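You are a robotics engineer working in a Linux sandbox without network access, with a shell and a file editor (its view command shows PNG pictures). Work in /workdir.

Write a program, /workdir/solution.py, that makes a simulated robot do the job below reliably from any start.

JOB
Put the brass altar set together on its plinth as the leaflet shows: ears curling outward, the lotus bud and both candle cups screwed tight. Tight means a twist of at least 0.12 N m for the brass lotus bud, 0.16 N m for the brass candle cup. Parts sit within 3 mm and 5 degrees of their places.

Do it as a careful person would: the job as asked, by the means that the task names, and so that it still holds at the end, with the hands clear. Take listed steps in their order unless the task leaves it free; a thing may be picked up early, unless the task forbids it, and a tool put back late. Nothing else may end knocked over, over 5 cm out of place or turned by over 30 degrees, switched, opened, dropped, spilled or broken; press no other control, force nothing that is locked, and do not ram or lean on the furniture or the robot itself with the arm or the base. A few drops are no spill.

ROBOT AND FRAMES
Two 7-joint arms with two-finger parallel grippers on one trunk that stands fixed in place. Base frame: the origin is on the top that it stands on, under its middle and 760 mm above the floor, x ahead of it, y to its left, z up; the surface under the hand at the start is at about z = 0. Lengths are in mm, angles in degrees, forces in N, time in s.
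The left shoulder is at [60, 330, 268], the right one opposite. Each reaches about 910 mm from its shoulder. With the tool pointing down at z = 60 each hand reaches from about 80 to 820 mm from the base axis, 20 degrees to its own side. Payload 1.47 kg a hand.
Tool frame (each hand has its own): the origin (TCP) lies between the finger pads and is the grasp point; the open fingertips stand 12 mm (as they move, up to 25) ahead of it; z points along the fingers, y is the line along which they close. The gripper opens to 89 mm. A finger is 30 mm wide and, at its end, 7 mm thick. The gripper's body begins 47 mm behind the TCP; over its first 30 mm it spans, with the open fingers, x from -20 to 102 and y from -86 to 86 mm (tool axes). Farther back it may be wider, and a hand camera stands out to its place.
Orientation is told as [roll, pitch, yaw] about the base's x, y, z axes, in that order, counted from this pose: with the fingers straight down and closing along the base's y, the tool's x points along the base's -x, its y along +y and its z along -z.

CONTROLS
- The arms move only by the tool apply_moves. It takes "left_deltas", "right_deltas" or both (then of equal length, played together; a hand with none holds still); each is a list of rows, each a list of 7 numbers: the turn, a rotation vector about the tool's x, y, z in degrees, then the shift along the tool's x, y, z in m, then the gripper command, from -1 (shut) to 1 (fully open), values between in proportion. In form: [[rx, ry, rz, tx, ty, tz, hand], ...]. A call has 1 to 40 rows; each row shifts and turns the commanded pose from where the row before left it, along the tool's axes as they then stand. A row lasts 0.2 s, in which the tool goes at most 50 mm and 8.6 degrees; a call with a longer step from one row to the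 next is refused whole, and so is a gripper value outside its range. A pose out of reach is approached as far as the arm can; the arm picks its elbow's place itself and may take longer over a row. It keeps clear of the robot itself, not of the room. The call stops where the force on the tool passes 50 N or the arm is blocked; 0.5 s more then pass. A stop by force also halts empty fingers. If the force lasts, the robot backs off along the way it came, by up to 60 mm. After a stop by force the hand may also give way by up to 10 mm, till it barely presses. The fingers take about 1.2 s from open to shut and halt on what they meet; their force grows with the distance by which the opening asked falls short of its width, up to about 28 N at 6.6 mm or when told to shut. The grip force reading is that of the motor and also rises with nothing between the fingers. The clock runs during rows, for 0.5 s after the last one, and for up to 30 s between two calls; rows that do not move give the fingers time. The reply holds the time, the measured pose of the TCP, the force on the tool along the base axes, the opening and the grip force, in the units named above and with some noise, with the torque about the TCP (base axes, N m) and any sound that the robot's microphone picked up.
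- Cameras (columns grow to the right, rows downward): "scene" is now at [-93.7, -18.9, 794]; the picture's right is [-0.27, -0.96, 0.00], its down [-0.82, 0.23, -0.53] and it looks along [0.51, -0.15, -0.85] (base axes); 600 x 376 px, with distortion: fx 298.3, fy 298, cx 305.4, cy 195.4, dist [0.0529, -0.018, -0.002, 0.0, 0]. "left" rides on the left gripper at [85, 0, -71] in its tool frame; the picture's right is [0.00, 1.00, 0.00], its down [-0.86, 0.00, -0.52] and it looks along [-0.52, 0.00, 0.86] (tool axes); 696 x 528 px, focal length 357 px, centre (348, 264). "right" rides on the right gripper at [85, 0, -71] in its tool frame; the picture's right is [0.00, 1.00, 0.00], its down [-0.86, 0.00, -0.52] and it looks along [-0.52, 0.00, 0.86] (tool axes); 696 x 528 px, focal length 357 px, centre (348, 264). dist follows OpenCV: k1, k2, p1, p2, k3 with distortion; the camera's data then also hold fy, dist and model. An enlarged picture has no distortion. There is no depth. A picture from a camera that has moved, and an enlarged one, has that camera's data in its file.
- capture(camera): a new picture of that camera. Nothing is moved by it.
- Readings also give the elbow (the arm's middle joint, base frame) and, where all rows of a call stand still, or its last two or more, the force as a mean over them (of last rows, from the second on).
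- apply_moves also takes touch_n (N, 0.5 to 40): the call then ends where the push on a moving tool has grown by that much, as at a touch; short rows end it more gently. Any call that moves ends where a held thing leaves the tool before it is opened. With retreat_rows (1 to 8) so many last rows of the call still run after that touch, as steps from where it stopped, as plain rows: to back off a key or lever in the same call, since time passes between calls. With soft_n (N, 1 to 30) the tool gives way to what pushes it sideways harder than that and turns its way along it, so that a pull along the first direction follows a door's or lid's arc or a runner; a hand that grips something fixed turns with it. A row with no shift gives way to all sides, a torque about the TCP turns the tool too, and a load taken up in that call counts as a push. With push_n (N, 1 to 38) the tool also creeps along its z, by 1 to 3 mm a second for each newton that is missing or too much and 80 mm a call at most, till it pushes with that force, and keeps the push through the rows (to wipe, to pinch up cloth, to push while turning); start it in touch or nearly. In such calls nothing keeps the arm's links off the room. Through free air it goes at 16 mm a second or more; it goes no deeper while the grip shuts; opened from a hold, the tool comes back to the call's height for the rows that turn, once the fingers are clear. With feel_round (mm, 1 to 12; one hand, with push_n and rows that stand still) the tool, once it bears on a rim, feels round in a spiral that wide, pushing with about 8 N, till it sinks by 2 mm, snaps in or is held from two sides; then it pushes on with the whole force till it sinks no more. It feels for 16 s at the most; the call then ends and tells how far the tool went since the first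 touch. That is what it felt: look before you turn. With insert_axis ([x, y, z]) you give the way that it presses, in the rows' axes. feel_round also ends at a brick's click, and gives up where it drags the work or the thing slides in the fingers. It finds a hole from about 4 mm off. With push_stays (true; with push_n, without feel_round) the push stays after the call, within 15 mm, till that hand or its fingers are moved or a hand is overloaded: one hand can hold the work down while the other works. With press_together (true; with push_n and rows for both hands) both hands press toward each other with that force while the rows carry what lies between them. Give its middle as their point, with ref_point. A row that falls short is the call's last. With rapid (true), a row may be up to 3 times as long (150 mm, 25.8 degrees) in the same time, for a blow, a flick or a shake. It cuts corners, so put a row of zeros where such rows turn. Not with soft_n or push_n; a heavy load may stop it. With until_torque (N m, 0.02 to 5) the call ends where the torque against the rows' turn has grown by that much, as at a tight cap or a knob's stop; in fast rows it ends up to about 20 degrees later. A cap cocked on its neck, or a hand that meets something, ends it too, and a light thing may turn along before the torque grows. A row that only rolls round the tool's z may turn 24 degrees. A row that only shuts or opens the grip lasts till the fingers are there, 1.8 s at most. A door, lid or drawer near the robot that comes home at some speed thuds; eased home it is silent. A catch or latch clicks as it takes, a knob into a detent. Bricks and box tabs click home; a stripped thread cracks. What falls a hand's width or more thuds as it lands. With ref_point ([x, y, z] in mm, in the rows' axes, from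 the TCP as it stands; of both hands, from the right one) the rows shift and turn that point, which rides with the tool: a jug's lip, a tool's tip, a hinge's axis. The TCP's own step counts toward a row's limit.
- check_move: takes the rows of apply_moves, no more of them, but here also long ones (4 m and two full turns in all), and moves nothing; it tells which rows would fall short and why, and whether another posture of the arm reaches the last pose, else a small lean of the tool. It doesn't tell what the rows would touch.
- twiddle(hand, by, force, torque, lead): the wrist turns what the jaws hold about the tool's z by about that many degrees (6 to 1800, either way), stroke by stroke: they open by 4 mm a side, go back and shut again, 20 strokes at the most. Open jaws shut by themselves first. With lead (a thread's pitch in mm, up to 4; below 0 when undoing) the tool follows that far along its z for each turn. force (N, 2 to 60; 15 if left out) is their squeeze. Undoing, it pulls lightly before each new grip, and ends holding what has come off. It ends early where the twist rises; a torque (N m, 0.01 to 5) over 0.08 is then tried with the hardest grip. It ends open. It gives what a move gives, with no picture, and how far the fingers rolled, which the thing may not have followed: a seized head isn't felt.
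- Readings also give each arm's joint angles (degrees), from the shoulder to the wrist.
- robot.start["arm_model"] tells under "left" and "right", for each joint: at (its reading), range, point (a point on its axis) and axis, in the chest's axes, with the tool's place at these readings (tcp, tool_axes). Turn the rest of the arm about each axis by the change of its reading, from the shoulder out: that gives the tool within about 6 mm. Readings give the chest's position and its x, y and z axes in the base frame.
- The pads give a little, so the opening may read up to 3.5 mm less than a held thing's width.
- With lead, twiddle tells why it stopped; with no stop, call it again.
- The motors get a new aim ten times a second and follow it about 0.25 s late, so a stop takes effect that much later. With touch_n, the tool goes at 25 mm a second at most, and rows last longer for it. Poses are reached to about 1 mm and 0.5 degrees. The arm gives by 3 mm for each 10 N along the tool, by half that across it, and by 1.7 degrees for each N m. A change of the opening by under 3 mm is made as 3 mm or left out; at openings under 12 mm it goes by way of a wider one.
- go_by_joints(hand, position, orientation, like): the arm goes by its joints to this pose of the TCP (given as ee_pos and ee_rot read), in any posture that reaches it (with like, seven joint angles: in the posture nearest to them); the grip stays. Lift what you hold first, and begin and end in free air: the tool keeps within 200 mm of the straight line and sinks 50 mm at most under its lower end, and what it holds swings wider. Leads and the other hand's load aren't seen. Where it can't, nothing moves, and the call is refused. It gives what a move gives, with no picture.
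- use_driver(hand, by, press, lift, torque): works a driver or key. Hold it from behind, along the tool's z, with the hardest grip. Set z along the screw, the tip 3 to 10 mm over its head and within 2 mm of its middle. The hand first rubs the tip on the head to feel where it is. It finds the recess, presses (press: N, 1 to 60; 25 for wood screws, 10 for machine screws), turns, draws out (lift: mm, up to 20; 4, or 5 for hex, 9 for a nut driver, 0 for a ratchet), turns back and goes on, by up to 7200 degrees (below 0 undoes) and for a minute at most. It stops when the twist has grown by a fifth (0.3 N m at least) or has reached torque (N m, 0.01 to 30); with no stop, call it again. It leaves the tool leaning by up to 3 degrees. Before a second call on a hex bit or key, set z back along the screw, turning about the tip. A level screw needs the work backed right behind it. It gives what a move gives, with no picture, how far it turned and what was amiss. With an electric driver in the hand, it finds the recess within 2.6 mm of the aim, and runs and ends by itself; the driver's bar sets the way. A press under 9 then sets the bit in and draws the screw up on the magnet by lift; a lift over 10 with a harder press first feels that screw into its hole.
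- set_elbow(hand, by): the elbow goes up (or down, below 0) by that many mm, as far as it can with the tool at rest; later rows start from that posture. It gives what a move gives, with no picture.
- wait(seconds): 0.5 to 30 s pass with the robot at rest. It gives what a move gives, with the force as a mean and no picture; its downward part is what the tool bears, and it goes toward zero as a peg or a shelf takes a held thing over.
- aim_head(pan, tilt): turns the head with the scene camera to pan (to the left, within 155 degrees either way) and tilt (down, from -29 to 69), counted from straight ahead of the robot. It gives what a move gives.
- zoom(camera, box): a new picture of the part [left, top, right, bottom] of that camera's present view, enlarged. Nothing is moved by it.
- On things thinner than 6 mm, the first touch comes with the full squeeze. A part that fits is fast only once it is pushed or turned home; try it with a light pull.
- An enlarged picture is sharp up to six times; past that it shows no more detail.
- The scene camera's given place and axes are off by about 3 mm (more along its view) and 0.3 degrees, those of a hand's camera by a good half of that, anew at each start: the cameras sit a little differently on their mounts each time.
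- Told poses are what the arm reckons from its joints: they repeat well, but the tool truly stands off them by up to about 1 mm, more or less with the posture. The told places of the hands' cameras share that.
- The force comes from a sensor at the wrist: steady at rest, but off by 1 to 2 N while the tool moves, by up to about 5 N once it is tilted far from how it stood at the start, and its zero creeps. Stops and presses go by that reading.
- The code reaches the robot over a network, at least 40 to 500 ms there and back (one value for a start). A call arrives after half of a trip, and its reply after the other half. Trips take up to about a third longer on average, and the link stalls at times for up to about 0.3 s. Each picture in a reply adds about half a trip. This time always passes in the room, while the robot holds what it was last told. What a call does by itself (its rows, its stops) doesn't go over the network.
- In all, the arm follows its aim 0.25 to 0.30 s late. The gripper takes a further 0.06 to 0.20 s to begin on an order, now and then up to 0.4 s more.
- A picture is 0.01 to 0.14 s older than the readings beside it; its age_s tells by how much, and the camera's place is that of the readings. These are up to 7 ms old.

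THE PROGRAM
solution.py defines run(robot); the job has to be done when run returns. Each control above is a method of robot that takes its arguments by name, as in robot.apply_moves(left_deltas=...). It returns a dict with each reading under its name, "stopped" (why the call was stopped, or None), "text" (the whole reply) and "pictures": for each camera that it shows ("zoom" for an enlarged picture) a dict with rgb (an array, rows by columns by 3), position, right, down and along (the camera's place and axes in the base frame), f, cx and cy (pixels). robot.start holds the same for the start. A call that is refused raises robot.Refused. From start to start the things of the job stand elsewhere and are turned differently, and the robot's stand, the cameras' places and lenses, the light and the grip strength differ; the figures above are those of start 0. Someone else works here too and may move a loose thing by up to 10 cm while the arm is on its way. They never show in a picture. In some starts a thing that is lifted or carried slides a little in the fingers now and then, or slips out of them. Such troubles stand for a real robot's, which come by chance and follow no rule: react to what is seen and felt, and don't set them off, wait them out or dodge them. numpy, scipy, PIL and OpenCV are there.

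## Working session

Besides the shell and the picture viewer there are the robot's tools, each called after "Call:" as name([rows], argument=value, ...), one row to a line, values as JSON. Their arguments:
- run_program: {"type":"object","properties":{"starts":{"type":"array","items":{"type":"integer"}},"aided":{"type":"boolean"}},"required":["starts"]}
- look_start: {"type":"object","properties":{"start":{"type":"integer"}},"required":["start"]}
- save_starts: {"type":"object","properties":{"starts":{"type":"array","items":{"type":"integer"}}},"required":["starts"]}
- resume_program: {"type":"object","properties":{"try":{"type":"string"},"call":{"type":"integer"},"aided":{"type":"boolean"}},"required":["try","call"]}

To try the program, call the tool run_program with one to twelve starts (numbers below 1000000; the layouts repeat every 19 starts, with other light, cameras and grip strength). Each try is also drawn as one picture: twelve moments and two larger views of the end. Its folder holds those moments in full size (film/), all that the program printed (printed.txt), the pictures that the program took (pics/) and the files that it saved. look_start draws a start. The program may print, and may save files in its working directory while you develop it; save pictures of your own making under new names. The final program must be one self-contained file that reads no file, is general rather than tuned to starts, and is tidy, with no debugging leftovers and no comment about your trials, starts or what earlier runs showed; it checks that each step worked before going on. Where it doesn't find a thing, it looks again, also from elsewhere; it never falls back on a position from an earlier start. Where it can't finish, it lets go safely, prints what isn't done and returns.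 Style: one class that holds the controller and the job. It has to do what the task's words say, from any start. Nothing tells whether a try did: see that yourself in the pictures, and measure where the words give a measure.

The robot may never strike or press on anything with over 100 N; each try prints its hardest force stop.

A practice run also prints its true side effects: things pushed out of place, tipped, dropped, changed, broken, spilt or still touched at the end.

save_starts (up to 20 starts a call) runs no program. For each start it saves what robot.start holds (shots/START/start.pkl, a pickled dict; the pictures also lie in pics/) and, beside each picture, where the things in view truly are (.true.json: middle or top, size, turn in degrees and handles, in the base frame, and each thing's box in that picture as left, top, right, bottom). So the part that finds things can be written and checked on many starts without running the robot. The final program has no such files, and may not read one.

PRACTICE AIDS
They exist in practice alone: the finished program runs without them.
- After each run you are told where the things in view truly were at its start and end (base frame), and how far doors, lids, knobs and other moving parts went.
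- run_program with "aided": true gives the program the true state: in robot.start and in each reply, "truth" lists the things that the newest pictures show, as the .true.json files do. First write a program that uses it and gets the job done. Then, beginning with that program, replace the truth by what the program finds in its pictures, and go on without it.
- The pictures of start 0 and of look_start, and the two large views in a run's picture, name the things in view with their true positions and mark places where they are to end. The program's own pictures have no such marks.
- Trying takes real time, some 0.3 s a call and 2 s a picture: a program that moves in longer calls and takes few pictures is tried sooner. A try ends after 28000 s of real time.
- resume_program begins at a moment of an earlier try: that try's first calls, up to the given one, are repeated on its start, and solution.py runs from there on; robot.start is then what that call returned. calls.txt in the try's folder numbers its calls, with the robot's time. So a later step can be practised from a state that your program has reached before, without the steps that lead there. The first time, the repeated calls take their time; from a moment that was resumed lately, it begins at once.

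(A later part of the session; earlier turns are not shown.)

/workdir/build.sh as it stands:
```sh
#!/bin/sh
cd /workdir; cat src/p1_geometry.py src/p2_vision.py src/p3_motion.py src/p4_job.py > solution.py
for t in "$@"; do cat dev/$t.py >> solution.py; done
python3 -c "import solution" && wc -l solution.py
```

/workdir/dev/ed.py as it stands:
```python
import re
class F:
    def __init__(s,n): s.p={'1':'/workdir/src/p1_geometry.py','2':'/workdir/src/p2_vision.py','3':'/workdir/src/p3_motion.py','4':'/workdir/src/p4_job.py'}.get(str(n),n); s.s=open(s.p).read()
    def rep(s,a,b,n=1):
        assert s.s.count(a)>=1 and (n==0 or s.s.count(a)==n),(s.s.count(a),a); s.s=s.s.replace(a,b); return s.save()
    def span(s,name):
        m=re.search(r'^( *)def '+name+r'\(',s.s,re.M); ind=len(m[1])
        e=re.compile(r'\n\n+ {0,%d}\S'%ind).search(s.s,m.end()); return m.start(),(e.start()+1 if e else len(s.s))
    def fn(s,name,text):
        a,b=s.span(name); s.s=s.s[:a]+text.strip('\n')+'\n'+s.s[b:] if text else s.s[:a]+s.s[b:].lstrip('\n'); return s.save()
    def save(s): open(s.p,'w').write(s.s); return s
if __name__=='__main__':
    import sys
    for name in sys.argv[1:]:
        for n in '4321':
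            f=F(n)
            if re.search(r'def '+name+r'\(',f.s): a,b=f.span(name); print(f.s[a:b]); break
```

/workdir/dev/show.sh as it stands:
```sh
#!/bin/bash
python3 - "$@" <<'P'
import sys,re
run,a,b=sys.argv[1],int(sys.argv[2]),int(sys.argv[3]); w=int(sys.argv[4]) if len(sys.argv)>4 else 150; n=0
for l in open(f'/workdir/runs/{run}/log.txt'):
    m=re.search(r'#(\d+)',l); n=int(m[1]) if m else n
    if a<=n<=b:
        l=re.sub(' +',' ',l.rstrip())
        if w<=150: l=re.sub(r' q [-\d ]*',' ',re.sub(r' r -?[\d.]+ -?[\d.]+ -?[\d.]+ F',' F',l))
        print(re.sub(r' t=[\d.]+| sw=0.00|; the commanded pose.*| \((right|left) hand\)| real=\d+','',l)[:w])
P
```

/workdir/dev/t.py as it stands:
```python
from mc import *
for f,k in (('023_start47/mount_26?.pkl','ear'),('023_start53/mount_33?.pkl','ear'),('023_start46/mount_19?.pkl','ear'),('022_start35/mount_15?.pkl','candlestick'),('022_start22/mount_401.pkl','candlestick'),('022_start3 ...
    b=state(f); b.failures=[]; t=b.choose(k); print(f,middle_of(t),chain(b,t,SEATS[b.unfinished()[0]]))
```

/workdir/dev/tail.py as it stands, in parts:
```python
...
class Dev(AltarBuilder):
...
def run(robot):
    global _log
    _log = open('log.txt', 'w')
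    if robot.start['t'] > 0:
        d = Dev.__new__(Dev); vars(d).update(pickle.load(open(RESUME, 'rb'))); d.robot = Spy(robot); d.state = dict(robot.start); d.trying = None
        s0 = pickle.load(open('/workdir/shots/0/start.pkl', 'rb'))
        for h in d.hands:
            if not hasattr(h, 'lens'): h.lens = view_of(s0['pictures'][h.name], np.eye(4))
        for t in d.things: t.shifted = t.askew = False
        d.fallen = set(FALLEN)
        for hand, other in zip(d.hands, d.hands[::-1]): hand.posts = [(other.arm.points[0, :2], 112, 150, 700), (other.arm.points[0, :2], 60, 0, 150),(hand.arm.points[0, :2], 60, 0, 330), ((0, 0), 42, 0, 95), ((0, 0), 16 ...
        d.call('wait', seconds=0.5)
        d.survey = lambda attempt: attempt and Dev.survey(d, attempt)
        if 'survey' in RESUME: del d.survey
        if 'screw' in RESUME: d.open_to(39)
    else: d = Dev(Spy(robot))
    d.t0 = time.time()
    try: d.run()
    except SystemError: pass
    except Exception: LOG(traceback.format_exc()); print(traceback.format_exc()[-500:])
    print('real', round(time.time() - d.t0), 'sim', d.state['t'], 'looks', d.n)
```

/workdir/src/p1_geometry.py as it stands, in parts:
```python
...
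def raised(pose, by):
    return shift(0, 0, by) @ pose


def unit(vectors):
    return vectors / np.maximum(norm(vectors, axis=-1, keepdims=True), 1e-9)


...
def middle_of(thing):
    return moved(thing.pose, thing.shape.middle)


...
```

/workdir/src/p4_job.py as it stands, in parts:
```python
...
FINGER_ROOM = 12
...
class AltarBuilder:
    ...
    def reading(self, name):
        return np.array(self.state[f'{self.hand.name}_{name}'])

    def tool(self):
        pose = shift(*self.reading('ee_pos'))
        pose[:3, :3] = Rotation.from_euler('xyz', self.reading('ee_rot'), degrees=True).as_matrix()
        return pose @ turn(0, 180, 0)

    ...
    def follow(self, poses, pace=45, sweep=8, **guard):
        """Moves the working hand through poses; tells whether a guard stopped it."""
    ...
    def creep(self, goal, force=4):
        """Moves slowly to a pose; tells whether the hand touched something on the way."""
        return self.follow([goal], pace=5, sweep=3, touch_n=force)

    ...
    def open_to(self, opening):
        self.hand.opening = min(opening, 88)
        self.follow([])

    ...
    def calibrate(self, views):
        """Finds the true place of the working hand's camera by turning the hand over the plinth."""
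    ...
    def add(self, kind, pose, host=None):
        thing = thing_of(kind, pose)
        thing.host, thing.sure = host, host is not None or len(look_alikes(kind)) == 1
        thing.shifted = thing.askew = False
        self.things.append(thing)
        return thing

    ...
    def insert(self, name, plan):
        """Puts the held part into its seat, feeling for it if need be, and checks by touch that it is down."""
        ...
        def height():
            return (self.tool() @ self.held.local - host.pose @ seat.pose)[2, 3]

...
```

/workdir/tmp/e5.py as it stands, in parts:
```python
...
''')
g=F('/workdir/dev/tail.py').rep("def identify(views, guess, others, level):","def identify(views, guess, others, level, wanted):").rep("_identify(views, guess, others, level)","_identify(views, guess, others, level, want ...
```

```bash
cd /workdir && python3 - <<'E'
import sys; sys.path.insert(0,'dev')
from ed import F
f=F(4)
f.fn('withdraw','''
    def withdraw(self, by):
        """Lifts the held part slowly; a part that takes its host along is set back and let straighten itself."""
        start = self.tool()
        for lift in 3, 6, 6 + by:
            self.follow([raised(start, lift)], pace=2)
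            if -self.reading('wrist_force')[2] > self.held.weight + 1.3:
                self.follow([start], pace=1.5)
                kind, width, self.held = self.held.thing.kind, self.held.width, None
                self.open_to(width + FINGER_ROOM)
                raise RuntimeError(f'the {kind} was wedged in its seat')
''')
f.rep("""            if height() < entered and self.creep(raised(self.tool(), rest - 6 - height()), 6) and height() < down:
""","""            further = raised(self.tool(), min(rest - height(), 0) - 6)
            if height() < entered and self.creep(further, 6) and height() < down:
""")
f.rep("self.withdraw(max(seat.depth + 2 - height(), 2))","self.withdraw(max(seat.depth - height(), 2))")
f.rep("self.withdraw(15)","self.withdraw(12)")
f.rep("back = -140 - self.reading('joint angles')[6]","back = -140 - self.reading('joint angles')[6] * self.hand.arm.roll_sign")
f.rep("""        if not builder.calibrated:
            self.calibrate(views)
        places = np.array([middle_of(thing) for thing in self.things])
        self.builder = min(self.hands, key=lambda hand: norm(places - hand.arm.points[0], axis=1).max())
""","""        if not builder.calibrated:
            self.calibrate(views)
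        if not self.begun:
            places = np.array([middle_of(thing) for thing in self.things])
            self.builder = min(self.hands, key=lambda hand: norm(places - hand.arm.points[0], axis=1).max())
""")
f=F(3)
f.rep("""    return Record(at=np.array(model['at']), low=low, high=high, home=home,
                  points=np.add(model['point'], chest), axes=unit(np.array(model['axis'])))
""","""    axes = unit(np.array(model['axis']))
    return Record(at=np.array(model['at']), low=low, high=high, home=home, points=np.add(model['point'], chest),
                  axes=axes, roll_sign=np.sign(axes[6] @ home[:3, 2]))
""")
f.rep(" * (arm.axes[6] @ arm.home[:3, 2])"," * arm.roll_sign")
E
cat dev/resume.py; ls runs/031_start81/*.pkl | grep -v '/v[0-9]' | xargs -n1 basename | tr '\n' ' '
```

```text
FALLEN = ['ear', 'lid', 'pan']; ATTEMPTS = 4; STEPS = 1
_run = run
def run(robot):
    global RESUME
    import glob, re
    for f in glob.glob('/workdir/runs/02[4-9]*/survey_*.pkl') + glob.glob('/workdir/runs/03*/survey_*.pkl'):
        n = f.split('_')[-1][:-4]
        if f"#{n} t={robot.start['t']} " in open(f.rsplit('/', 1)[0] + '/log.txt').read(): RESUME = f
    print(RESUME)
    _run(robot)
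_step = Dev.step
def step(self, name):
    _step(self, name); self.done = getattr(self, 'done', 0) + 1
    if self.done >= STEPS: self.cruise(self.hub(self.tool())); raise SystemError
Dev.step = step
mount_133.pkl mount_175.pkl mount_211.pkl mount_234.pkl mount_358.pkl mount_382.pkl mount_408.pkl mount_43.pkl mount_519.pkl mount_652.pkl mount_68.pkl mount_686.pkl mount_718.pkl mount_94.pkl screw_1053.pkl screw_1203.pkl screw_1477.pkl screw_1758.pkl screw_2042.pkl screw_279.pkl screw_468.pkl screw_741.pkl screw_898.pkl survey_0.pkl survey_1016.pkl survey_1168.pkl survey_1435.pkl survey_1721.pkl survey_2007.pkl survey_605.pkl survey_855.pkl 
```

```bash
cd /workdir && python3 - <<'E'
import sys; sys.path.insert(0,'dev')
from ed import F
F('/workdir/dev/resume.py').rep("glob.glob('/workdir/runs/03*/survey_*.pkl')","glob.glob('/workdir/runs/0[3-9]*/[smi]*_*.pkl')")
F('/workdir/dev/tail.py').rep("        for t in d.things: t.shifted","        for h in d.hands: h.arm.roll_sign = np.sign(h.arm.axes[6] @ h.arm.home[:3, 2])\n        for t in d.things: t.shifted")
E
./build.sh tail resume; sed -n '519,520p;741,742p' runs/031_start81/calls.txt | cut -c1-100; grep "#519 \|#741 " runs/031_start81/log.txt | cut -c1-60
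```

```text
1862 solution.py
519 1052.7 s apply_moves
520 1054.4 s apply_moves
741 1523.8 s apply_moves
742 1525.5 s apply_moves
   #519 t=1052.7 apply1 r p 398.9 -180.4 175.8 r -0.3 -0.1 -
   #741 t=1523.8 apply1 l p 423.9 57.6 186.5 r 0.1 -0.5 23.8
```

Call:
resume_program(try="031_start81", call=519, aided=true)

```text
start 81: the program ran to its end; ended at 1259 s after 101 calls; force stops 0; side effects: none; picture: runs/032_start81/film.png
truly, at the start (base frame, mm): rosewood plinth middle [410.0, -63.0, 16.0], turned -96.0 degrees; brass censer middle [295.0, 19.0, 47.0], turned -88.0 degrees; brass ear middle [376.0, 234.0, 44.0], turned -62.0 degrees; brass ear middle [407.0, 177.0, 44.0], turned -62.0 degrees; censer lid middle [160.0, -55.0, 23.0], turned -116.0 degrees; brass candlestick middle [298.0, -140.0, 62.0], turned 57.0 degrees; brass drip pan middle [321.0, -270.0, 8.0], turned -3.0 degrees; brass candlestick middle [47.0, -103.0, 62.0], turned -34.0 degrees; brass drip pan middle [306.0, -462.0, 8.0], turned -13.0 degrees; brass lotus bud middle [135.0, -190.0, 13.0], turned -162.0 degrees; brass candle cup middle [182.0, -299.0, 13.0], turned -171.0 degrees; brass candle cup middle [252.0, -378.0, 13.0], turned -98.0 degrees; slotted block middle [389.0, 209.0, 11.0], turned -62.0 degrees; left party speaker middle [424.0, -592.0, 87.0], turned -96.0 degrees; altar set leaflet middle [647.0, 15.0, 133.0], turned -111.0 degrees
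truly, at the end (base frame, mm): rosewood plinth middle [411.0, -62.0, 16.0], turned -96.0 degrees; brass censer middle [412.0, -61.0, 72.0], turned -96.0 degrees; brass ear middle [419.0, 6.0, 113.0], turned 84.0 degrees; brass ear middle [405.0, -128.0, 113.0], turned -96.0 degrees; censer lid middle [411.0, -61.0, 134.0], turned -110.0 degrees; brass candlestick middle [423.0, 58.0, 87.0], turned 105.0 degrees; brass drip pan middle [397.0, -180.0, 137.0], turned -129.0 degrees; brass candlestick middle [398.0, -180.0, 87.0], turned 51.0 degrees; brass drip pan middle [423.0, 58.0, 137.0], turned 47.0 degrees; brass lotus bud middle [411.0, -61.0, 165.0], turned -151.0 degrees; brass candle cup middle [423.0, 58.0, 155.0], turned 116.0 degrees; brass candle cup middle [398.0, -180.0, 155.0], turned 73.0 degrees; altar set leaflet middle [647.0, 15.0, 133.0], turned -111.0 degrees; slotted block middle [389.0, 209.0, 11.0], turned -62.0 degrees
/workdir/runs/031_start81/mount_519.pkl
real 283 sim 1258.9 looks 93
```

Call:
resume_program(try="031_start81", call=741, aided=true)

```text
start 81: the program ran to its end; ended at 2102 s after 260 calls; force stops 0; side effects: none; picture: runs/033_start81/film.png
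truly, at the start (base frame, mm): rosewood plinth middle [410.0, -63.0, 16.0], turned -96.0 degrees; brass censer middle [295.0, 19.0, 47.0], turned -88.0 degrees; brass ear middle [376.0, 234.0, 44.0], turned -62.0 degrees; brass ear middle [407.0, 177.0, 44.0], turned -62.0 degrees; censer lid middle [160.0, -55.0, 23.0], turned -116.0 degrees; brass candlestick middle [298.0, -140.0, 62.0], turned 57.0 degrees; brass drip pan middle [321.0, -270.0, 8.0], turned -3.0 degrees; brass candlestick middle [47.0, -103.0, 62.0], turned -34.0 degrees; brass drip pan middle [306.0, -462.0, 8.0], turned -13.0 degrees; brass lotus bud middle [135.0, -190.0, 13.0], turned -162.0 degrees; brass candle cup middle [182.0, -299.0, 13.0], turned -171.0 degrees; brass candle cup middle [252.0, -378.0, 13.0], turned -98.0 degrees; slotted block middle [389.0, 209.0, 11.0], turned -62.0 degrees; left party speaker middle [424.0, -592.0, 87.0], turned -96.0 degrees; altar set leaflet middle [647.0, 15.0, 133.0], turned -111.0 degrees
truly, at the end (base frame, mm): rosewood plinth middle [411.0, -62.0, 16.0], turned -96.0 degrees; brass censer middle [411.0, -63.0, 72.0], turned -96.0 degrees; brass ear middle [418.0, 4.0, 113.0], turned 84.0 degrees; brass ear middle [404.0, -130.0, 113.0], turned -96.0 degrees; censer lid middle [411.0, -63.0, 134.0], turned -110.0 degrees; brass candlestick middle [234.0, -42.0, 62.0], turned -63.0 degrees; brass drip pan middle [397.0, -180.0, 137.0], turned -129.0 degrees; brass candlestick middle [398.0, -180.0, 87.0], turned 51.0 degrees; brass drip pan middle [553.0, 242.0, 8.0], turned -164.0 degrees; brass lotus bud middle [411.0, -63.0, 165.0], turned -150.0 degrees; brass candle cup middle [423.0, 57.0, 45.0], turned 149.0 degrees; brass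 candle cup middle [398.0, -180.0, 155.0], turned 73.0 degrees; microphone receiver middle [416.0, -752.0, 37.0], turned -96.0 degrees; left party speaker middle [424.0, -592.0, 87.0], turned -96.0 degrees; wiring chart middle [641.0, -803.0, 133.0], turned -96.0 degrees
/workdir/runs/031_start81/screw_741.pkl
Trouble: the fingers missed the cup.
Trouble: the candlestick cannot be brought over its seat.
Trouble: it found no way there; nothing moved.
Trouble: the candlestick cannot be brought over its seat.
Not done: second candlestick, second pan, second cup.
real 499 sim 2101.3 looks 200
```

```bash
cd /workdir && dev/show.sh 032_start81 555 572 150 | grep -v "fit \|look "; grep twist runs/032_start81/log.txt | awk '{printf "%s ", substr($2,1,4)}'; cat > dev/left.py <<'E'

_unf = Dev.unfinished
def unfinished(self):
    self.builder = self.hands[0]
    return _unf(self)
Dev.unfinished = unfinished
E
./build.sh tail resume left
```

```text
 #555 apply40 r p 437.9 -93.1 265.2 F 0.5 -0.1 -0.9 Tz -0.01 w 25.9 g 28 
 #556 apply24 r p 423.2 57.4 261.9 F 0.5 0.0 -1.1 Tz 0.0 w 25.9 g 28 
 held cup 92 d [ 0.88 -0.4 -0.11] 0.1 ('err', array([ 0.39, -0. , 0.44]), 'tilt', 0, 0)
 #559 apply4 r p 422.1 57.7 232.8 F 0.6 0.2 -0.7 Tz 0.0 w 25.9 g 28 
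 #560 apply6 touch_n=4 r p 422.8 57.8 206.9 F 0.6 0.0 -0.8 Tz 0.0 w 25.9 g 28 
 #562 apply3 touch_n=4 r p 422.5 57.8 200.4 F 0.4 0.0 -0.7 Tz 0.0 w 25.9 g 28 
 #563 apply2 touch_n=4 r p 422.4 57.7 199.9 F 0.4 0.0 -0.8 Tz 0.0 w 25.9 g 28 
 #564 apply5 touch_n=3.5 r p 422.0 57.5 185.9 F 1.3 -0.1 0.3 Tz 0.01 w 25.9 g 28 STOP 5: touch
 #565 apply3 touch_n=6 r p 423.2 57.5 185.7 F 1.3 0.0 0.2 Tz 0.0 w 25.9 g 28 STOP 3: touch
 #566 apply1 r p 422.3 57.6 185.6 F 0.4 0.2 -0.1 Tz 0.0 w 38.1 g 0 
>screw second cup
>stroke cup False
 #567 apply4 r p 422.7 57.6 185.5 F 0.5 -0.1 0.0 Tz 0.0 w 38.1 g 0 
 #568 apply2 touch_n=4 r p 422.0 57.4 183.4 F 0.6 0.0 -0.1 Tz 0.0 w 38.1 g 0 
 #569 apply1 r p 422.0 57.4 183.1 F 0.3 0.5 0.1 Tz -0.01 w 25.9 g 28 
 #570 apply13 push_n=7 r p 423.5 57.1 182.4 F 0.9 -1.8 7.9 Tz 0.03 w 25.9 g 28 
 #571 apply4 push_n=1 r p 422.3 57.4 182.7 F 2.2 -0.2 0.5 Tz -0.02 w 25.9 g 28 
 #572 apply1 r p 422.0 57.5 182.6 F 0.5 0.0 0.2 Tz -0.01 w 38.1 g 0 
 twist 0.04
>stroke cup
0.04 0.02 0.02 0.02 -0.0 0.12 0.24 1868 solution.py
```

Call:
resume_program(try="031_start81", call=519, aided=true)

```text
start 81: the program ran to its end; ended at 1490 s after 201 calls; force stops 0; side effects: none; picture: runs/034_start81/film.png
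truly, at the start (base frame, mm): rosewood plinth middle [410.0, -63.0, 16.0], turned -96.0 degrees; brass censer middle [295.0, 19.0, 47.0], turned -88.0 degrees; brass ear middle [376.0, 234.0, 44.0], turned -62.0 degrees; brass ear middle [407.0, 177.0, 44.0], turned -62.0 degrees; censer lid middle [160.0, -55.0, 23.0], turned -116.0 degrees; brass candlestick middle [298.0, -140.0, 62.0], turned 57.0 degrees; brass drip pan middle [321.0, -270.0, 8.0], turned -3.0 degrees; brass candlestick middle [47.0, -103.0, 62.0], turned -34.0 degrees; brass drip pan middle [306.0, -462.0, 8.0], turned -13.0 degrees; brass lotus bud middle [135.0, -190.0, 13.0], turned -162.0 degrees; brass candle cup middle [182.0, -299.0, 13.0], turned -171.0 degrees; brass candle cup middle [252.0, -378.0, 13.0], turned -98.0 degrees; slotted block middle [389.0, 209.0, 11.0], turned -62.0 degrees; left party speaker middle [424.0, -592.0, 87.0], turned -96.0 degrees; altar set leaflet middle [647.0, 15.0, 133.0], turned -111.0 degrees
truly, at the end (base frame, mm): rosewood plinth middle [411.0, -62.0, 16.0], turned -96.0 degrees; brass censer middle [412.0, -61.0, 72.0], turned -96.0 degrees; brass ear middle [419.0, 5.0, 113.0], turned 84.0 degrees; brass ear middle [405.0, -128.0, 113.0], turned -96.0 degrees; censer lid middle [411.0, -61.0, 134.0], turned -110.0 degrees; brass candlestick middle [425.0, 57.0, 87.0], turned 97.0 degrees; brass drip pan middle [397.0, -180.0, 137.0], turned -129.0 degrees; brass candlestick middle [398.0, -180.0, 87.0], turned 51.0 degrees; brass drip pan middle [424.0, 58.0, 137.0], turned 40.0 degrees; brass lotus bud middle [411.0, -61.0, 165.0], turned -151.0 degrees; brass candle cup middle [425.0, 57.0, 155.0], turned 99.0 degrees; brass candle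 cup middle [398.0, -180.0, 155.0], turned 72.0 degrees; altar set leaflet middle [647.0, 15.0, 133.0], turned -111.0 degrees; slotted block middle [389.0, 209.0, 11.0], turned -62.0 degrees; microphone receiver middle [416.0, -752.0, 37.0], turned -96.0 degrees; left party speaker middle [424.0, -592.0, 87.0], turned -96.0 degrees
/workdir/runs/031_start81/mount_519.pkl
Trouble: the cup slipped out of the fingers.
real 448 sim 1490.2 looks 114
```

```bash
cd /workdir && grep twist runs/034_start81/log.txt | awk '{printf "%s ", substr($2,1,4)}'; echo; python3 dev/sum.py runs/034_start81 | cut -c1-200; grep -c " l p " runs/034_start81/log.txt; grep correction runs/034_start81/log.txt;  n=$(grep -n '!! .*slipped' runs/034_start81/log.txt | head -1 | cut -d: -f1); c=$(head -$n runs/034_start81/log.txt | grep -o '#[0-9]*' | tail -1 | tr -d '#'); dev/show.sh 034_start81 $((c-4)) $c 150
```

```text
0.00 0.01 0.04 0.0 0.01 0.07 0.25 
== runs/034_start81
 [second cup #551]  #551 t=1129.3 apply3 l p 184.1 -298.1 92.9 F 0.3 0.0 0.7 Tz -0.02 w 28.8 g 1 q 61 48 10 74 30 69 66 STOP 3 (left hand): the held thing left the tool
 [second cup #551]  MOVED brass candle cup [182.0, -299.0, 35.0] [192.0, -364.0, 13.0] yaw -170.0 178.0 tilt 85
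 [second cup #552]  !! set_down the cup slipped out of the fingers
 [second cup #552]  !! mount the cup slipped out of the fingers
 [second cup #554]  #554 t=1134.5 apply12 l p 199.7 -254.4 172.2 F 0.5 -0.3 1.1 Tz -0.04 w 12.0 g 0 q 64 31 6 86 22 68 73 left hand out of reach, approached as far as the arm can: row 4 (row 4: the ar
 [second cup #556] >survey 1 real=65
 twists [0.07, 0.25] 7
142
      correction [-0.8  -1.15 -4.91  0.   -0.03 -0.01]
 #548 apply3 touch_n=4 l p 184.4 -297.9 30.5 F 0.4 -0.5 1.0 Tz -0.06 w 52.0 g 0 
>pick cup
 #549 apply1 l p 184.5 -298.6 31.3 F 0.1 0.5 3.5 Tz -0.02 w 40.0 g 28 
 #550 apply7 l p 184.5 -298.1 53.1 F 0.7 -0.4 0.3 Tz -0.06 w 40.0 g 27 
>set_down
 #551 apply3 l p 184.1 -298.1 92.9 F 0.3 0.0 0.7 Tz -0.02 w 28.8 g 1 STOP 3: the held thing left the tool
 MOVED brass candle cup [182.0, -299.0, 35.0] [192.0, -364.0, 13.0] yaw -170.0 178.0 tilt 85
 #552 apply6 l p 184.2 -298.0 92.8 F 0.4 -0.3 0.9 Tz -0.04 w 0.0 g 22 
 !! set_down the cup slipped out of the fingers
 !! mount the cup slipped out of the fingers
>let_go
```

```bash
cd /workdir && ./build.sh tail && rm -rf tmp/src_035 && cp -r src tmp/src_035
```

```text
1846 solution.py
```

Call:
run_program(starts=[74,77,82,83,84,85,86,87,88,89], aided=false)

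```text
start 74: the program ran to its end; ended at 1243 s after 691 calls; force stops 0; side effects: none; picture: runs/035_start74/film.png
truly, at the start (base frame, mm): rosewood plinth middle [351.0, -131.0, 16.0], turned -44.0 degrees; brass censer middle [292.0, -245.0, 47.0], turned -45.0 degrees; brass ear middle [149.0, 63.0, 44.0], turned -45.0 degrees; brass ear middle [195.0, 17.0, 44.0], turned -45.0 degrees; censer lid middle [200.0, -297.0, 23.0], turned -43.0 degrees; brass candlestick middle [257.0, -362.0, 62.0], turned 129.0 degrees; brass drip pan middle [404.0, -348.0, 8.0], turned -45.0 degrees; brass candlestick middle [345.0, -447.0, 62.0], turned 145.0 degrees; brass drip pan middle [517.0, -362.0, 8.0], turned -141.0 degrees; brass lotus bud middle [158.0, -30.0, 13.0], turned 145.0 degrees; brass candle cup middle [528.0, -498.0, 13.0], turned -107.0 degrees; altar set leaflet middle [474.0, 60.0, 133.0], turned -37.0 degrees; slotted block middle [169.0, 43.0, 11.0], turned -45.0 degrees; blue plug middle [590.0, -536.0, 7.0], turned -43.0 degrees; yellow plug middle [619.0, -563.0, 7.0], turned -43.0 degrees; green plug middle [649.0, -590.0, 7.0], turned -43.0 degrees
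truly, at the end (base frame, mm): rosewood plinth middle [352.0, -131.0, 16.0], turned -44.0 degrees; brass censer middle [353.0, -131.0, 72.0], turned -45.0 degrees; brass ear middle [304.0, -83.0, 113.0], turned 136.0 degrees; brass ear middle [401.0, -178.0, 113.0], turned -45.0 degrees; censer lid middle [352.0, -131.0, 134.0], turned -68.0 degrees; brass candlestick middle [438.0, -214.0, 87.0], turned -178.0 degrees; brass drip pan middle [265.0, -46.0, 137.0], turned 75.0 degrees; brass candlestick middle [265.0, -47.0, 87.0], turned -140.0 degrees; brass drip pan middle [439.0, -213.0, 137.0], turned -27.0 degrees; brass lotus bud middle [352.0, -131.0, 165.0], turned -82.0 degrees; brass candle cup middle [265.0, -47.0, 155.0], turned 164.0 degrees; brass candle cup middle [438.0, -214.0, 155.0], turned 116.0 degrees
Trouble: the lid slipped out of the fingers.
The altar set is put together.
real 1743 sim 1242.8 looks 108

start 77: the simulator could not run this start; take another

start 82: the program ran to its end; ended at 1451 s after 675 calls; force stops 0; side effects: none; picture: runs/035_start82/film.png
truly, at the start (base frame, mm): rosewood plinth middle [347.0, -500.0, 16.0], turned 132.0 degrees; brass censer middle [442.0, -409.0, 47.0], turned 132.0 degrees; brass ear middle [568.0, -667.0, 44.0], turned 160.0 degrees; brass ear middle [507.0, -644.0, 44.0], turned 160.0 degrees; censer lid middle [513.0, -347.0, 23.0], turned 131.0 degrees; brass candlestick middle [344.0, -319.0, 62.0], turned 128.0 degrees; brass drip pan middle [279.0, -228.0, 8.0], turned -3.0 degrees; brass candlestick middle [415.0, -145.0, 62.0], turned 133.0 degrees; brass drip pan middle [131.0, -237.0, 8.0], turned 131.0 degrees; brass lotus bud middle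 [494.0, -192.0, 13.0], turned -8.0 degrees; brass candle cup middle [417.0, -280.0, 13.0], turned -128.0 degrees; brass candle cup middle [174.0, -133.0, 13.0], turned -114.0 degrees; slotted block middle [541.0, -657.0, 11.0], turned 160.0 degrees; altar set leaflet middle [162.0, -662.0, 133.0], turned 141.0 degrees; blue plug middle [152.0, -66.0, 7.0], turned 131.0 degrees; yellow plug middle [126.0, -35.0, 7.0], turned 131.0 degrees
truly, at the end (base frame, mm): rosewood plinth middle [348.0, -501.0, 16.0], turned 131.0 degrees; brass censer middle [348.0, -501.0, 72.0], turned 131.0 degrees; brass ear middle [393.0, -552.0, 113.0], turned -49.0 degrees; brass ear middle [304.0, -449.0, 113.0], turned 131.0 degrees; censer lid middle [349.0, -502.0, 134.0], turned 16.0 degrees; brass candlestick middle [428.0, -590.0, 87.0], turned -171.0 degrees; brass drip pan middle [269.0, -409.0, 137.0], turned -154.0 degrees; brass candlestick middle [269.0, -410.0, 87.0], turned -18.0 degrees; brass drip pan middle [428.0, -591.0, 137.0], turned -168.0 degrees; brass lotus bud middle [349.0, -502.0, 165.0], turned 163.0 degrees; brass candle cup middle [269.0, -410.0, 155.0], turned 65.0 degrees; brass candle cup middle [428.0, -590.0, 155.0], turned -125.0 degrees; altar set leaflet middle [162.0, -662.0, 133.0], turned 141.0 degrees
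The altar set is put together.
real 2110 sim 1451.2 looks 102

start 83: the program ran to its end; ended at 1290 s after 663 calls; force stops 0; side effects: none; picture: runs/035_start83/film.png
truly, at the start (base frame, mm): rosewood plinth middle [383.0, -79.0, 16.0], turned -47.0 degrees; brass censer middle [281.0, -159.0, 47.0], turned -47.0 degrees; brass ear middle [80.0, 86.0, 44.0], turned -20.0 degrees; brass ear middle [141.0, 63.0, 44.0], turned -20.0 degrees; censer lid middle [248.0, -297.0, 23.0], turned -58.0 degrees; brass candlestick middle [347.0, -345.0, 62.0], turned -46.0 degrees; brass drip pan middle [525.0, -267.0, 8.0], turned -49.0 degrees; brass candlestick middle [233.0, -427.0, 62.0], turned 34.0 degrees; brass drip pan middle [454.0, -412.0, 8.0], turned 52.0 degrees; brass lotus bud middle [386.0, -206.0, 13.0], turned -53.0 degrees; brass candle cup middle [423.0, -294.0, 13.0], turned 149.0 degrees; brass candle cup middle [517.0, -460.0, 13.0], turned -175.0 degrees; altar set leaflet middle [537.0, 85.0, 133.0], turned -44.0 degrees; blue plug middle [579.0, -498.0, 7.0], turned -47.0 degrees; yellow plug middle [606.0, -527.0, 7.0], turned -47.0 degrees; green plug middle [634.0, -556.0, 7.0], turned -47.0 degrees
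truly, at the end (base frame, mm): rosewood plinth middle [384.0, -78.0, 16.0], turned -47.0 degrees; brass censer middle [384.0, -78.0, 72.0], turned -47.0 degrees; brass ear middle [430.0, -128.0, 113.0], turned -48.0 degrees; brass ear middle [339.0, -28.0, 113.0], turned 132.0 degrees; censer lid middle [385.0, -77.0, 134.0], turned 0.0 degrees; brass candlestick middle [301.0, 9.0, 87.0], turned 48.0 degrees; brass drip pan middle [465.0, -164.0, 137.0], turned -177.0 degrees; brass candlestick middle [466.0, -165.0, 87.0], turned 85.0 degrees; brass drip pan middle [301.0, 9.0, 137.0], turned 130.0 degrees; brass lotus bud middle [385.0, -77.0, 165.0], turned 27.0 degrees; brass candle cup middle [301.0, 9.0, 155.0], turned -20.0 degrees; brass candle cup middle [466.0, -165.0, 155.0], turned -32.0 degrees
The altar set is put together.
real 1815 sim 1290.2 looks 101

start 84: the program ran to its end; ended at 1219 s after 601 calls; force stops 0; side effects: none; picture: runs/035_start84/film.png
truly, at the start (base frame, mm): rosewood plinth middle [385.0, -112.0, 16.0], turned -51.0 degrees; brass censer middle [295.0, -211.0, 47.0], turned -53.0 degrees; brass ear middle [173.0, 84.0, 44.0], turned -72.0 degrees; brass ear middle [193.0, 22.0, 44.0], turned -72.0 degrees; censer lid middle [200.0, -316.0, 23.0], turned 38.0 degrees; brass candlestick middle [423.0, -335.0, 62.0], turned -12.0 degrees; brass drip pan middle [513.0, -301.0, 8.0], turned -51.0 degrees; brass candlestick middle [324.0, -379.0, 62.0], turned 9.0 degrees; brass drip pan middle [520.0, -398.0, 8.0], turned -46.0 degrees; brass lotus bud middle [201.0, -445.0, 13.0], turned 40.0 degrees; brass candle cup middle [265.0, -301.0, 13.0], turned -147.0 degrees; brass candle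 cup middle [400.0, -441.0, 13.0], turned 3.0 degrees; altar set leaflet middle [532.0, 13.0, 133.0], turned -52.0 degrees; slotted block middle [182.0, 57.0, 11.0], turned -72.0 degrees; blue plug middle [545.0, -546.0, 7.0], turned -51.0 degrees; yellow plug middle [570.0, -577.0, 7.0], turned -51.0 degrees
truly, at the end (base frame, mm): rosewood plinth middle [385.0, -111.0, 16.0], turned -51.0 degrees; brass censer middle [385.0, -111.0, 72.0], turned -52.0 degrees; brass ear middle [344.0, -57.0, 113.0], turned 128.0 degrees; brass ear middle [427.0, -164.0, 113.0], turned -53.0 degrees; censer lid middle [386.0, -111.0, 134.0], turned 25.0 degrees; brass candlestick middle [460.0, -204.0, 87.0], turned 63.0 degrees; brass drip pan middle [460.0, -204.0, 137.0], turned 54.0 degrees; brass candlestick middle [310.0, -17.0, 87.0], turned 80.0 degrees; brass drip pan middle [310.0, -16.0, 137.0], turned -170.0 degrees; brass lotus bud middle [386.0, -111.0, 165.0], turned 23.0 degrees; brass candle cup middle [310.0, -17.0, 155.0], turned 7.0 degrees; brass candle cup middle [460.0, -204.0, 155.0], turned -158.0 degrees
The altar set is put together.
real 1704 sim 1219.3 looks 89

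start 85: the program ran to its end; ended at 1272 s after 646 calls; force stops 0; side effects: none; picture: runs/035_start85/film.png
truly, at the start (base frame, mm): rosewood plinth middle [392.0, -89.0, 16.0], turned -49.0 degrees; brass censer middle [310.0, -189.0, 47.0], turned -47.0 degrees; brass ear middle [223.0, 134.0, 44.0], turned -58.0 degrees; brass ear middle [257.0, 79.0, 44.0], turned -58.0 degrees; censer lid middle [206.0, -329.0, 23.0], turned 72.0 degrees; brass candlestick middle [431.0, -303.0, 62.0], turned -49.0 degrees; brass drip pan middle [526.0, -270.0, 8.0], turned -50.0 degrees; brass candlestick middle [336.0, -372.0, 62.0], turned -172.0 degrees; brass drip pan middle [557.0, -397.0, 8.0], turned 92.0 degrees; brass lotus bud middle [150.0, -18.0, 13.0], turned 80.0 degrees; brass candle cup middle [299.0, -460.0, 13.0], turned 141.0 degrees; brass candle cup middle [463.0, -375.0, 13.0], turned -76.0 degrees; altar set leaflet middle [518.0, 62.0, 133.0], turned -54.0 degrees; slotted block middle [238.0, 110.0, 11.0], turned -58.0 degrees; blue plug middle [565.0, -514.0, 7.0], turned -50.0 degrees; yellow plug middle [591.0, -544.0, 7.0], turned -50.0 degrees
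truly, at the end (base frame, mm): rosewood plinth middle [393.0, -89.0, 16.0], turned -49.0 degrees; brass censer middle [393.0, -89.0, 72.0], turned -50.0 degrees; brass ear middle [436.0, -140.0, 113.0], turned -50.0 degrees; brass ear middle [350.0, -37.0, 113.0], turned 130.0 degrees; censer lid middle [392.0, -89.0, 134.0], turned -152.0 degrees; brass candlestick middle [471.0, -179.0, 87.0], turned 38.0 degrees; brass drip pan middle [313.0, 3.0, 137.0], turned -159.0 degrees; brass candlestick middle [314.0, 3.0, 87.0], turned -102.0 degrees; brass drip pan middle [471.0, -178.0, 137.0], turned -121.0 degrees; brass lotus bud middle [392.0, -89.0, 165.0], turned 100.0 degrees; brass candle cup middle [471.0, -179.0, 155.0], turned -143.0 degrees; brass candle cup middle [314.0, 3.0, 155.0], turned 156.0 degrees
The altar set is put together.
real 1748 sim 1271.5 looks 96

start 86: the program ran to its end; ended at 1023 s after 575 calls; force stops 0; side effects: none; picture: runs/035_start86/film.png
truly, at the start (base frame, mm): rosewood plinth middle [370.0, -159.0, 16.0], turned -39.0 degrees; brass censer middle [289.0, -262.0, 47.0], turned -44.0 degrees; brass ear middle [142.0, 42.0, 44.0], turned -36.0 degrees; brass ear middle [195.0, 4.0, 44.0], turned -36.0 degrees; censer lid middle [262.0, -551.0, 23.0], turned 92.0 degrees; brass candlestick middle [492.0, -396.0, 62.0], turned 11.0 degrees; brass drip pan middle [536.0, -317.0, 8.0], turned -39.0 degrees; brass candlestick middle [364.0, -376.0, 62.0], turned 10.0 degrees; brass drip pan middle [581.0, -463.0, 8.0], turned -108.0 degrees; brass lotus bud middle [156.0, -129.0, 13.0], turned -65.0 degrees; brass candle cup middle [526.0, -538.0, 13.0], turned -76.0 degrees; altar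 set leaflet middle [462.0, 41.0, 133.0], turned -31.0 degrees; slotted block middle [165.0, 25.0, 11.0], turned -36.0 degrees; blue plug middle [619.0, -549.0, 7.0], turned -39.0 degrees
truly, at the end (base frame, mm): rosewood plinth middle [371.0, -159.0, 16.0], turned -39.0 degrees; brass censer middle [372.0, -158.0, 72.0], turned -39.0 degrees; brass ear middle [320.0, -115.0, 113.0], turned 141.0 degrees; brass ear middle [425.0, -201.0, 113.0], turned -39.0 degrees; censer lid middle [372.0, -158.0, 134.0], turned 92.0 degrees; brass candlestick middle [277.0, -82.0, 87.0], turned 74.0 degrees; brass drip pan middle [278.0, -82.0, 137.0], turned 70.0 degrees; brass candlestick middle [464.0, -233.0, 87.0], turned 102.0 degrees; brass drip pan middle [463.0, -233.0, 137.0], turned 44.0 degrees; brass lotus bud middle [372.0, -158.0, 165.0], turned -75.0 degrees; brass candle cup middle [277.0, -82.0, 155.0], turned 171.0 degrees; brass candle cup middle [464.0, -233.0, 155.0], turned 122.0 degrees
The altar set is put together.
real 1492 sim 1022.8 looks 83

start 87: the program ran to its end; ended at 1057 s after 577 calls; force stops 0; side effects: none; picture: runs/035_start87/film.png
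truly, at the start (base frame, mm): rosewood plinth middle [405.0, -87.0, 16.0], turned -38.0 degrees; brass censer middle [339.0, -207.0, 47.0], turned -41.0 degrees; brass ear middle [125.0, 53.0, 44.0], turned -40.0 degrees; brass ear middle [175.0, 11.0, 44.0], turned -40.0 degrees; censer lid middle [191.0, -140.0, 23.0], turned -74.0 degrees; brass candlestick middle [486.0, -279.0, 62.0], turned 160.0 degrees; brass drip pan middle [573.0, -242.0, 8.0], turned -38.0 degrees; brass candlestick middle [420.0, -340.0, 62.0], turned 82.0 degrees; brass drip pan middle [660.0, -359.0, 8.0], turned -11.0 degrees; brass lotus bud middle [415.0, -431.0, 13.0], turned 132.0 degrees; brass candle cup middle [566.0, -339.0, 13.0], turned -80.0 degrees; altar set leaflet middle [505.0, 97.0, 133.0], turned -33.0 degrees; blue plug middle [660.0, -473.0, 7.0], turned -38.0 degrees; yellow plug middle [692.0, -497.0, 7.0], turned -38.0 degrees; slotted block middle [147.0, 35.0, 11.0], turned -40.0 degrees; green plug middle [723.0, -522.0, 7.0], turned -38.0 degrees
truly, at the end (base frame, mm): rosewood plinth middle [406.0, -86.0, 16.0], turned -38.0 degrees; brass censer middle [406.0, -86.0, 72.0], turned -38.0 degrees; brass ear middle [460.0, -128.0, 113.0], turned -39.0 degrees; brass ear middle [353.0, -44.0, 113.0], turned 142.0 degrees; censer lid middle [406.0, -85.0, 134.0], turned -15.0 degrees; brass candlestick middle [311.0, -11.0, 87.0], turned -86.0 degrees; brass drip pan middle [501.0, -159.0, 137.0], turned 23.0 degrees; brass candlestick middle [500.0, -160.0, 87.0], turned 142.0 degrees; brass drip pan middle [311.0, -11.0, 137.0], turned 140.0 degrees; brass lotus bud middle [406.0, -85.0, 165.0], turned -9.0 degrees; brass candle cup middle [500.0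, -160.0, 155.0], turned 134.0 degrees; brass candle cup middle [311.0, -11.0, 155.0], turned 95.0 degrees
The altar set is put together.
real 1526 sim 1057.4 looks 84

start 88: the program ran to its end; ended at 1454 s after 787 calls; force stops 0; side effects: none; picture: runs/035_start88/film.png
truly, at the start (base frame, mm): rosewood plinth middle [360.0, -109.0, 16.0], turned -42.0 degrees; brass censer middle [276.0, -207.0, 47.0], turned -46.0 degrees; brass ear middle [139.0, 58.0, 44.0], turned -27.0 degrees; brass ear middle [197.0, 29.0, 44.0], turned -27.0 degrees; censer lid middle [208.0, -283.0, 23.0], turned -47.0 degrees; brass candlestick middle [357.0, -459.0, 62.0], turned -26.0 degrees; brass drip pan middle [525.0, -297.0, 8.0], turned -34.0 degrees; brass candlestick middle [191.0, -385.0, 62.0], turned 63.0 degrees; brass drip pan middle [498.0, -465.0, 8.0], turned 135.0 degrees; brass lotus bud middle [196.0, -103.0, 13.0], turned 166.0 degrees; brass candle cup middle [416.0, -359.0, 13.0], turned -69.0 degrees; brass candle cup middle [566.0, -380.0, 13.0], turned 32.0 degrees; altar set leaflet middle [506.0, 92.0, 133.0], turned -56.0 degrees; slotted block middle [164.0, 46.0, 11.0], turned -27.0 degrees
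truly, at the end (base frame, mm): rosewood plinth middle [361.0, -109.0, 16.0], turned -43.0 degrees; brass censer middle [361.0, -108.0, 72.0], turned -43.0 degrees; brass ear middle [410.0, -155.0, 113.0], turned -44.0 degrees; brass ear middle [312.0, -62.0, 113.0], turned 137.0 degrees; censer lid middle [361.0, -108.0, 134.0], turned 61.0 degrees; brass candlestick middle [272.0, -27.0, 87.0], turned 61.0 degrees; brass drip pan middle [449.0, -188.0, 137.0], turned 112.0 degrees; brass candlestick middle [449.0, -189.0, 87.0], turned 150.0 degrees; brass drip pan middle [272.0, -26.0, 137.0], turned -77.0 degrees; brass lotus bud middle [361.0, -108.0, 165.0], turned -103.0 degrees; brass candle cup middle [272.0, -27.0, 155.0], turned 122.0 degrees; brass candle cup middle [449.0, -189.0, 155.0], turned -154.0 degrees
Trouble: the lid slipped in the fingers.
The altar set is put together.
real 2021 sim 1454.3 looks 125

start 89: the program ran to its end; ended at 1236 s after 658 calls; force stops 0; side effects: none; picture: runs/035_start89/film.png
truly, at the start (base frame, mm): rosewood plinth middle [333.0, -173.0, 16.0], turned -40.0 degrees; brass censer middle [251.0, -278.0, 47.0], turned -41.0 degrees; brass ear middle [121.0, 27.0, 44.0], turned -44.0 degrees; brass ear middle [168.0, -18.0, 44.0], turned -44.0 degrees; brass candlestick middle [74.0, -119.0, 62.0], turned -56.0 degrees; brass drip pan middle [473.0, -347.0, 8.0], turned -36.0 degrees; brass candlestick middle [332.0, -521.0, 62.0], turned 155.0 degrees; brass drip pan middle [486.0, -473.0, 8.0], turned -114.0 degrees; brass candle cup middle [333.0, -386.0, 13.0], turned 76.0 degrees; brass candle cup middle [588.0, -456.0, 13.0], turned 7.0 degrees; altar set leaflet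 middle [410.0, 24.0, 133.0], turned -38.0 degrees; blue plug middle [575.0, -567.0, 7.0], turned -40.0 degrees; yellow plug middle [606.0, -593.0, 7.0], turned -40.0 degrees; green plug middle [637.0, -618.0, 7.0], turned -40.0 degrees; slotted block middle [141.0, 7.0, 11.0], turned -44.0 degrees; left party speaker middle [781.0, -455.0, 87.0], turned -40.0 degrees
truly, at the end (base frame, mm): rosewood plinth middle [333.0, -173.0, 16.0], turned -40.0 degrees; brass censer middle [334.0, -173.0, 72.0], turned -40.0 degrees; brass ear middle [386.0, -217.0, 113.0], turned -40.0 degrees; brass ear middle [282.0, -129.0, 113.0], turned 140.0 degrees; censer lid middle [333.0, -173.0, 134.0], turned 93.0 degrees; brass candlestick middle [426.0, -250.0, 87.0], turned -51.0 degrees; brass drip pan middle [427.0, -250.0, 138.0], turned -16.0 degrees; brass candlestick middle [-32.0, -68.0, 19.0], turned 60.0 degrees; brass drip pan middle [-258.0, -220.0, 8.0], turned 55.0 degrees; brass lotus bud middle [333.0, -173.0, 165.0], turned 25.0 degrees; brass candle cup middle [333.0, -386.0, 13.0], turned 76.0 degrees; brass candle cup middle [588.0, -456.0, 13.0], turned 7.0 degrees
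Trouble: the lid slipped in the fingers.
Trouble: the pan slipped out of the fingers.
Trouble: no candlestick is in sight.
Trouble: no candlestick is in sight.
Trouble: no candlestick is in sight.
Trouble: no candlestick is in sight.
Trouble: no candlestick is in sight.
Trouble: no candlestick is in sight.
Not done: second candlestick, second pan, first cup, second cup.
real 1490 sim 1236.0 looks 158
```

```bash
cd /workdir && python3 dev/sum.py runs/035_start89 | cut -c1-220 | head -40; n=$(grep -n '!! .*pan slipped' runs/035_start89/log.txt | head -1 | cut -d: -f1); c=$(head -$n runs/035_start89/log.txt | grep -o '#[0-9]*' | tail -1 | tr -d '#'); dev/show.sh 035_start89 $((c-22)) $((c+3)) 170
```

```text
== runs/035_start89
 [ #None] >survey 0 real=0
 [lid #224]  #224 t=421.2 apply7 r p 297.7 -494.9 53.3 F 0.2 -0.3 0.3 Tz 0.0 w 44.9 g 1 q -29 -14 -7 165 -3 28 -3 STOP 7 (right hand): the held thing left the tool
 [lid #225]  !! pick the lid slipped in the fingers
 [lid #225]  !! mount the lid slipped in the fingers
 [lid #228]  HELD lid 51 d [ 1.05 -0.25 28.46] 1.3 None
 [lid #235] >survey 1 real=529
 [bud #317]  HELD bud 72 d [-2.15 -0.1 1.8 ] -1.7 None
 [second pan #467]  !! insert the pan slipped out of the fingers
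 [second pan #467]  !! mount the pan slipped out of the fingers
 [second pan #470] >survey 2 real=1087
 [second pan #504] >look_at_seat second candlestick real=1151
 [second pan #508]  fit look_at_seat candlestick [102] m=0.21 n=175 sw=0.00 d= [-1.72 2.79 -0.3 ] [ 1.05 -0.46 0.02]
 [second candlestick #508]  !! mount no candlestick is in sight
 [second candlestick #509] >survey 3 real=1168
 [second candlestick #537]  !! mount no candlestick is in sight
 [second candlestick #538] >survey 4 real=1235
 [second candlestick #564]  !! mount no candlestick is in sight
 [second candlestick #565] >survey 5 real=1292
 [second candlestick #599]  !! mount no candlestick is in sight
 [second candlestick #600] >survey 6 real=1360
 [second candlestick #628]  !! mount no candlestick is in sight
 [second candlestick #629] >survey 7 real=1423
 [second candlestick #655]  !! mount no candlestick is in sight
 twists [0.07, 0.25] 9
 look 84 #445
 fit reach_for pan [84] m=0.96 n=259 d= [ 0.07 -0.62 0.21] [0.09 0.03 0. ] at [ 485.64 -473.41 0.21]
 fit reach_for pan [83, 84] m=0.94 n=521 d= [ 0.1 -0.25 0.44] [0.04 0.01 0. ] at [ 485.66 -473.04 0.43]
 #446 apply3 touch_n=4 r p 485.1 -473.6 26.2 r 0.1 -0.1 -75.2 F 0.4 -0.1 0.2 Tz -0.01 w 70.0 g 0 q -29 17 10 134 -6 29 -119
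 #447 apply2 touch_n=4 r p 486.3 -473.0 25.1 r 0.1 -0.1 -75.2 F -0.1 0.0 0.1 Tz -0.01 w 70.0 g 0 q -29 18 10 133 -6 29 -119
 #448 apply2 touch_n=4 r p 485.5 -472.5 26.2 r 0.1 -0.1 -75.1 F -0.1 0.1 -0.2 Tz -0.01 w 70.0 g 0 q -29 17 10 133 -6 29 -119
 #449 apply2 touch_n=4 r p 486.0 -474.2 26.1 r 0.2 -0.1 -75.2 F 0.0 -0.2 0.1 Tz 0.0 w 70.0 g 0 q -29 17 10 133 -6 29 -119
 #450 apply2 touch_n=4 r p 485.2 -472.1 25.8 r 0.1 -0.1 -75.1 F -0.1 -0.2 0.0 Tz -0.01 w 70.0 g 0 q -29 17 10 134 -6 29 -119
>pick pan
 #451 apply1 r p 485.7 -472.4 26.0 r 0.1 -0.2 -75.0 F 0.1 0.1 2.4 Tz 0.0 w 58.7 g 27 q -29 17 10 133 -6 29 -119
 #452 apply7 r p 485.2 -472.2 47.9 r 0.1 -0.1 -75.0 F 0.3 -0.4 -0.9 Tz -0.02 w 58.7 g 26 q -29 14 10 133 -5 33 -120
>insert second pan
>hover pan False
>examine candlestick
 #453 apply3 r p 485.3 -472.9 77.7 r 0.1 -0.1 -75.0 F -0.2 -0.2 -1.2 Tz -0.01 w 58.7 g 27 q -30 10 11 133 -3 38 -121
 #454 apply31 r p 240.5 -96.8 240.3 r -0.2 0.3 -134.8 F 0.2 -0.1 -1.3 Tz 0.0 w 58.7 g 27 q -2 -51 42 145 32 80 -24
 look 85 #455
 fit measure candlestick [85] m=0.94 n=119 d= [0.16 0.36 0.78] [-0.2 0.23 0. ] at [241.98 -95.9 25.68]
 look 86 #456
 held pan 86 d [-0.75 -0.14 0.04] 0.1 None
 #457 apply10 r p 244.6 -95.9 211.7 r 0.5 -0.5 169.9 F -0.1 -0.6 -0.6 Tz -0.01 w 58.7 g 27 q -14 -59 52 146 42 83 22
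 #458 apply7 touch_n=4 r p 243.6 -96.4 185.9 r 0.5 -0.5 170.0 F 0.1 -0.2 -1.0 Tz 0.0 w 58.7 g 27 q -14 -58 55 149 45 79 22
 look 87 #459
 fit measure candlestick [87] m=0.89 n=112 d= [ 0.65 -0.05 1.21] [ 0.16 0.08 -0. ] at [242.63 -95.95 26.89]
 fit measure candlestick [85, 87] m=0.91 n=228 d= [0.06 0.04 0.42] [-0.03 0.04 0. ] at [242.03 -95.86 26.1 ]
 #460 apply3 touch_n=4 r p 243.6 -95.5 177.3 r 0.2 -0.9 170.0 F 0.1 -0.3 -0.5 Tz -0.01 w 58.7 g 27 q -14 -58 56 150 46 78 21
 #461 apply2 touch_n=4 r p 243.7 -95.5 177.5 r 0.2 -0.9 170.0 F 0.2 -0.2 -0.4 Tz 0.0 w 58.7 g 27 q -14 -58 56 150 46 78 21
 #462 apply2 touch_n=4 r p 244.7 -96.0 177.1 r 0.2 -0.9 170.0 F 0.1 -0.2 -0.7 Tz -0.01 w 58.7 g 27 q -14 -58 56 150 46 78 21
 #463 apply2 touch_n=4 r p 244.6 -95.9 178.3 r 0.2 -0.9 170.0 F 0.0 0.0 -0.8 Tz 0.0 w 58.7 g 27 q -14 -58 56 150 46 78 21
 #464 apply2 touch_n=4 r p 243.8 -95.3 177.6 r 0.3 -0.9 170.0 F 0.0 0.1 -1.1 Tz -0.01 w 58.7 g 27 q -14 -58 56 150 46 78 21
 #465 apply6 touch_n=3.5 r p 244.2 -95.6 155.7 r 0.3 -0.9 170.0 F -0.1 -0.4 0.5 Tz 0.0 w 58.7 g 27 q -14 -57 59 152 49 75 20 STOP 6: touch
 #466 apply3 touch_n=6 r p 244.4 -95.8 155.4 r 0.4 -0.9 170.1 F 0.5 -0.6 0.1 Tz -0.01 w 20.1 g 1 q -14 -57 59 152 49 75 21 heard: thud STOP 2: touch
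 #467 apply6 r p 244.4 -95.5 155.4 r 0.4 -1.0 170.1 F 0.1 -0.6 0.1 Tz -0.01 w 0.0 g 23 q -14 -57 59 152 49 75 21
 !! insert the pan slipped out of the fingers
 !! mount the pan slipped out of the fingers
>let_go
 #468 apply1 r p 244.4 -95.5 155.3 r 0.4 -1.0 170.1 F 0.1 -0.4 0.0 Tz -0.01 w 11.9 g 0 q -14 -57 59 152 49 75 21
 #469 apply2 r p 243.9 -96.3 199.3 r 0.3 -0.9 170.0 F -0.3 -0.3 0.0 Tz -0.01 w 11.9 g 0 q -14 -58 52 148 43 81 22
 #470 apply9 r p 244.9 -95.1 330.0 r 0.0 -0.2 170.0 F 0.0 -0.2 0.1 Tz -0.01 w 11.9 g 0 q -16 -55 40 129 32 97 24
>survey 2
```

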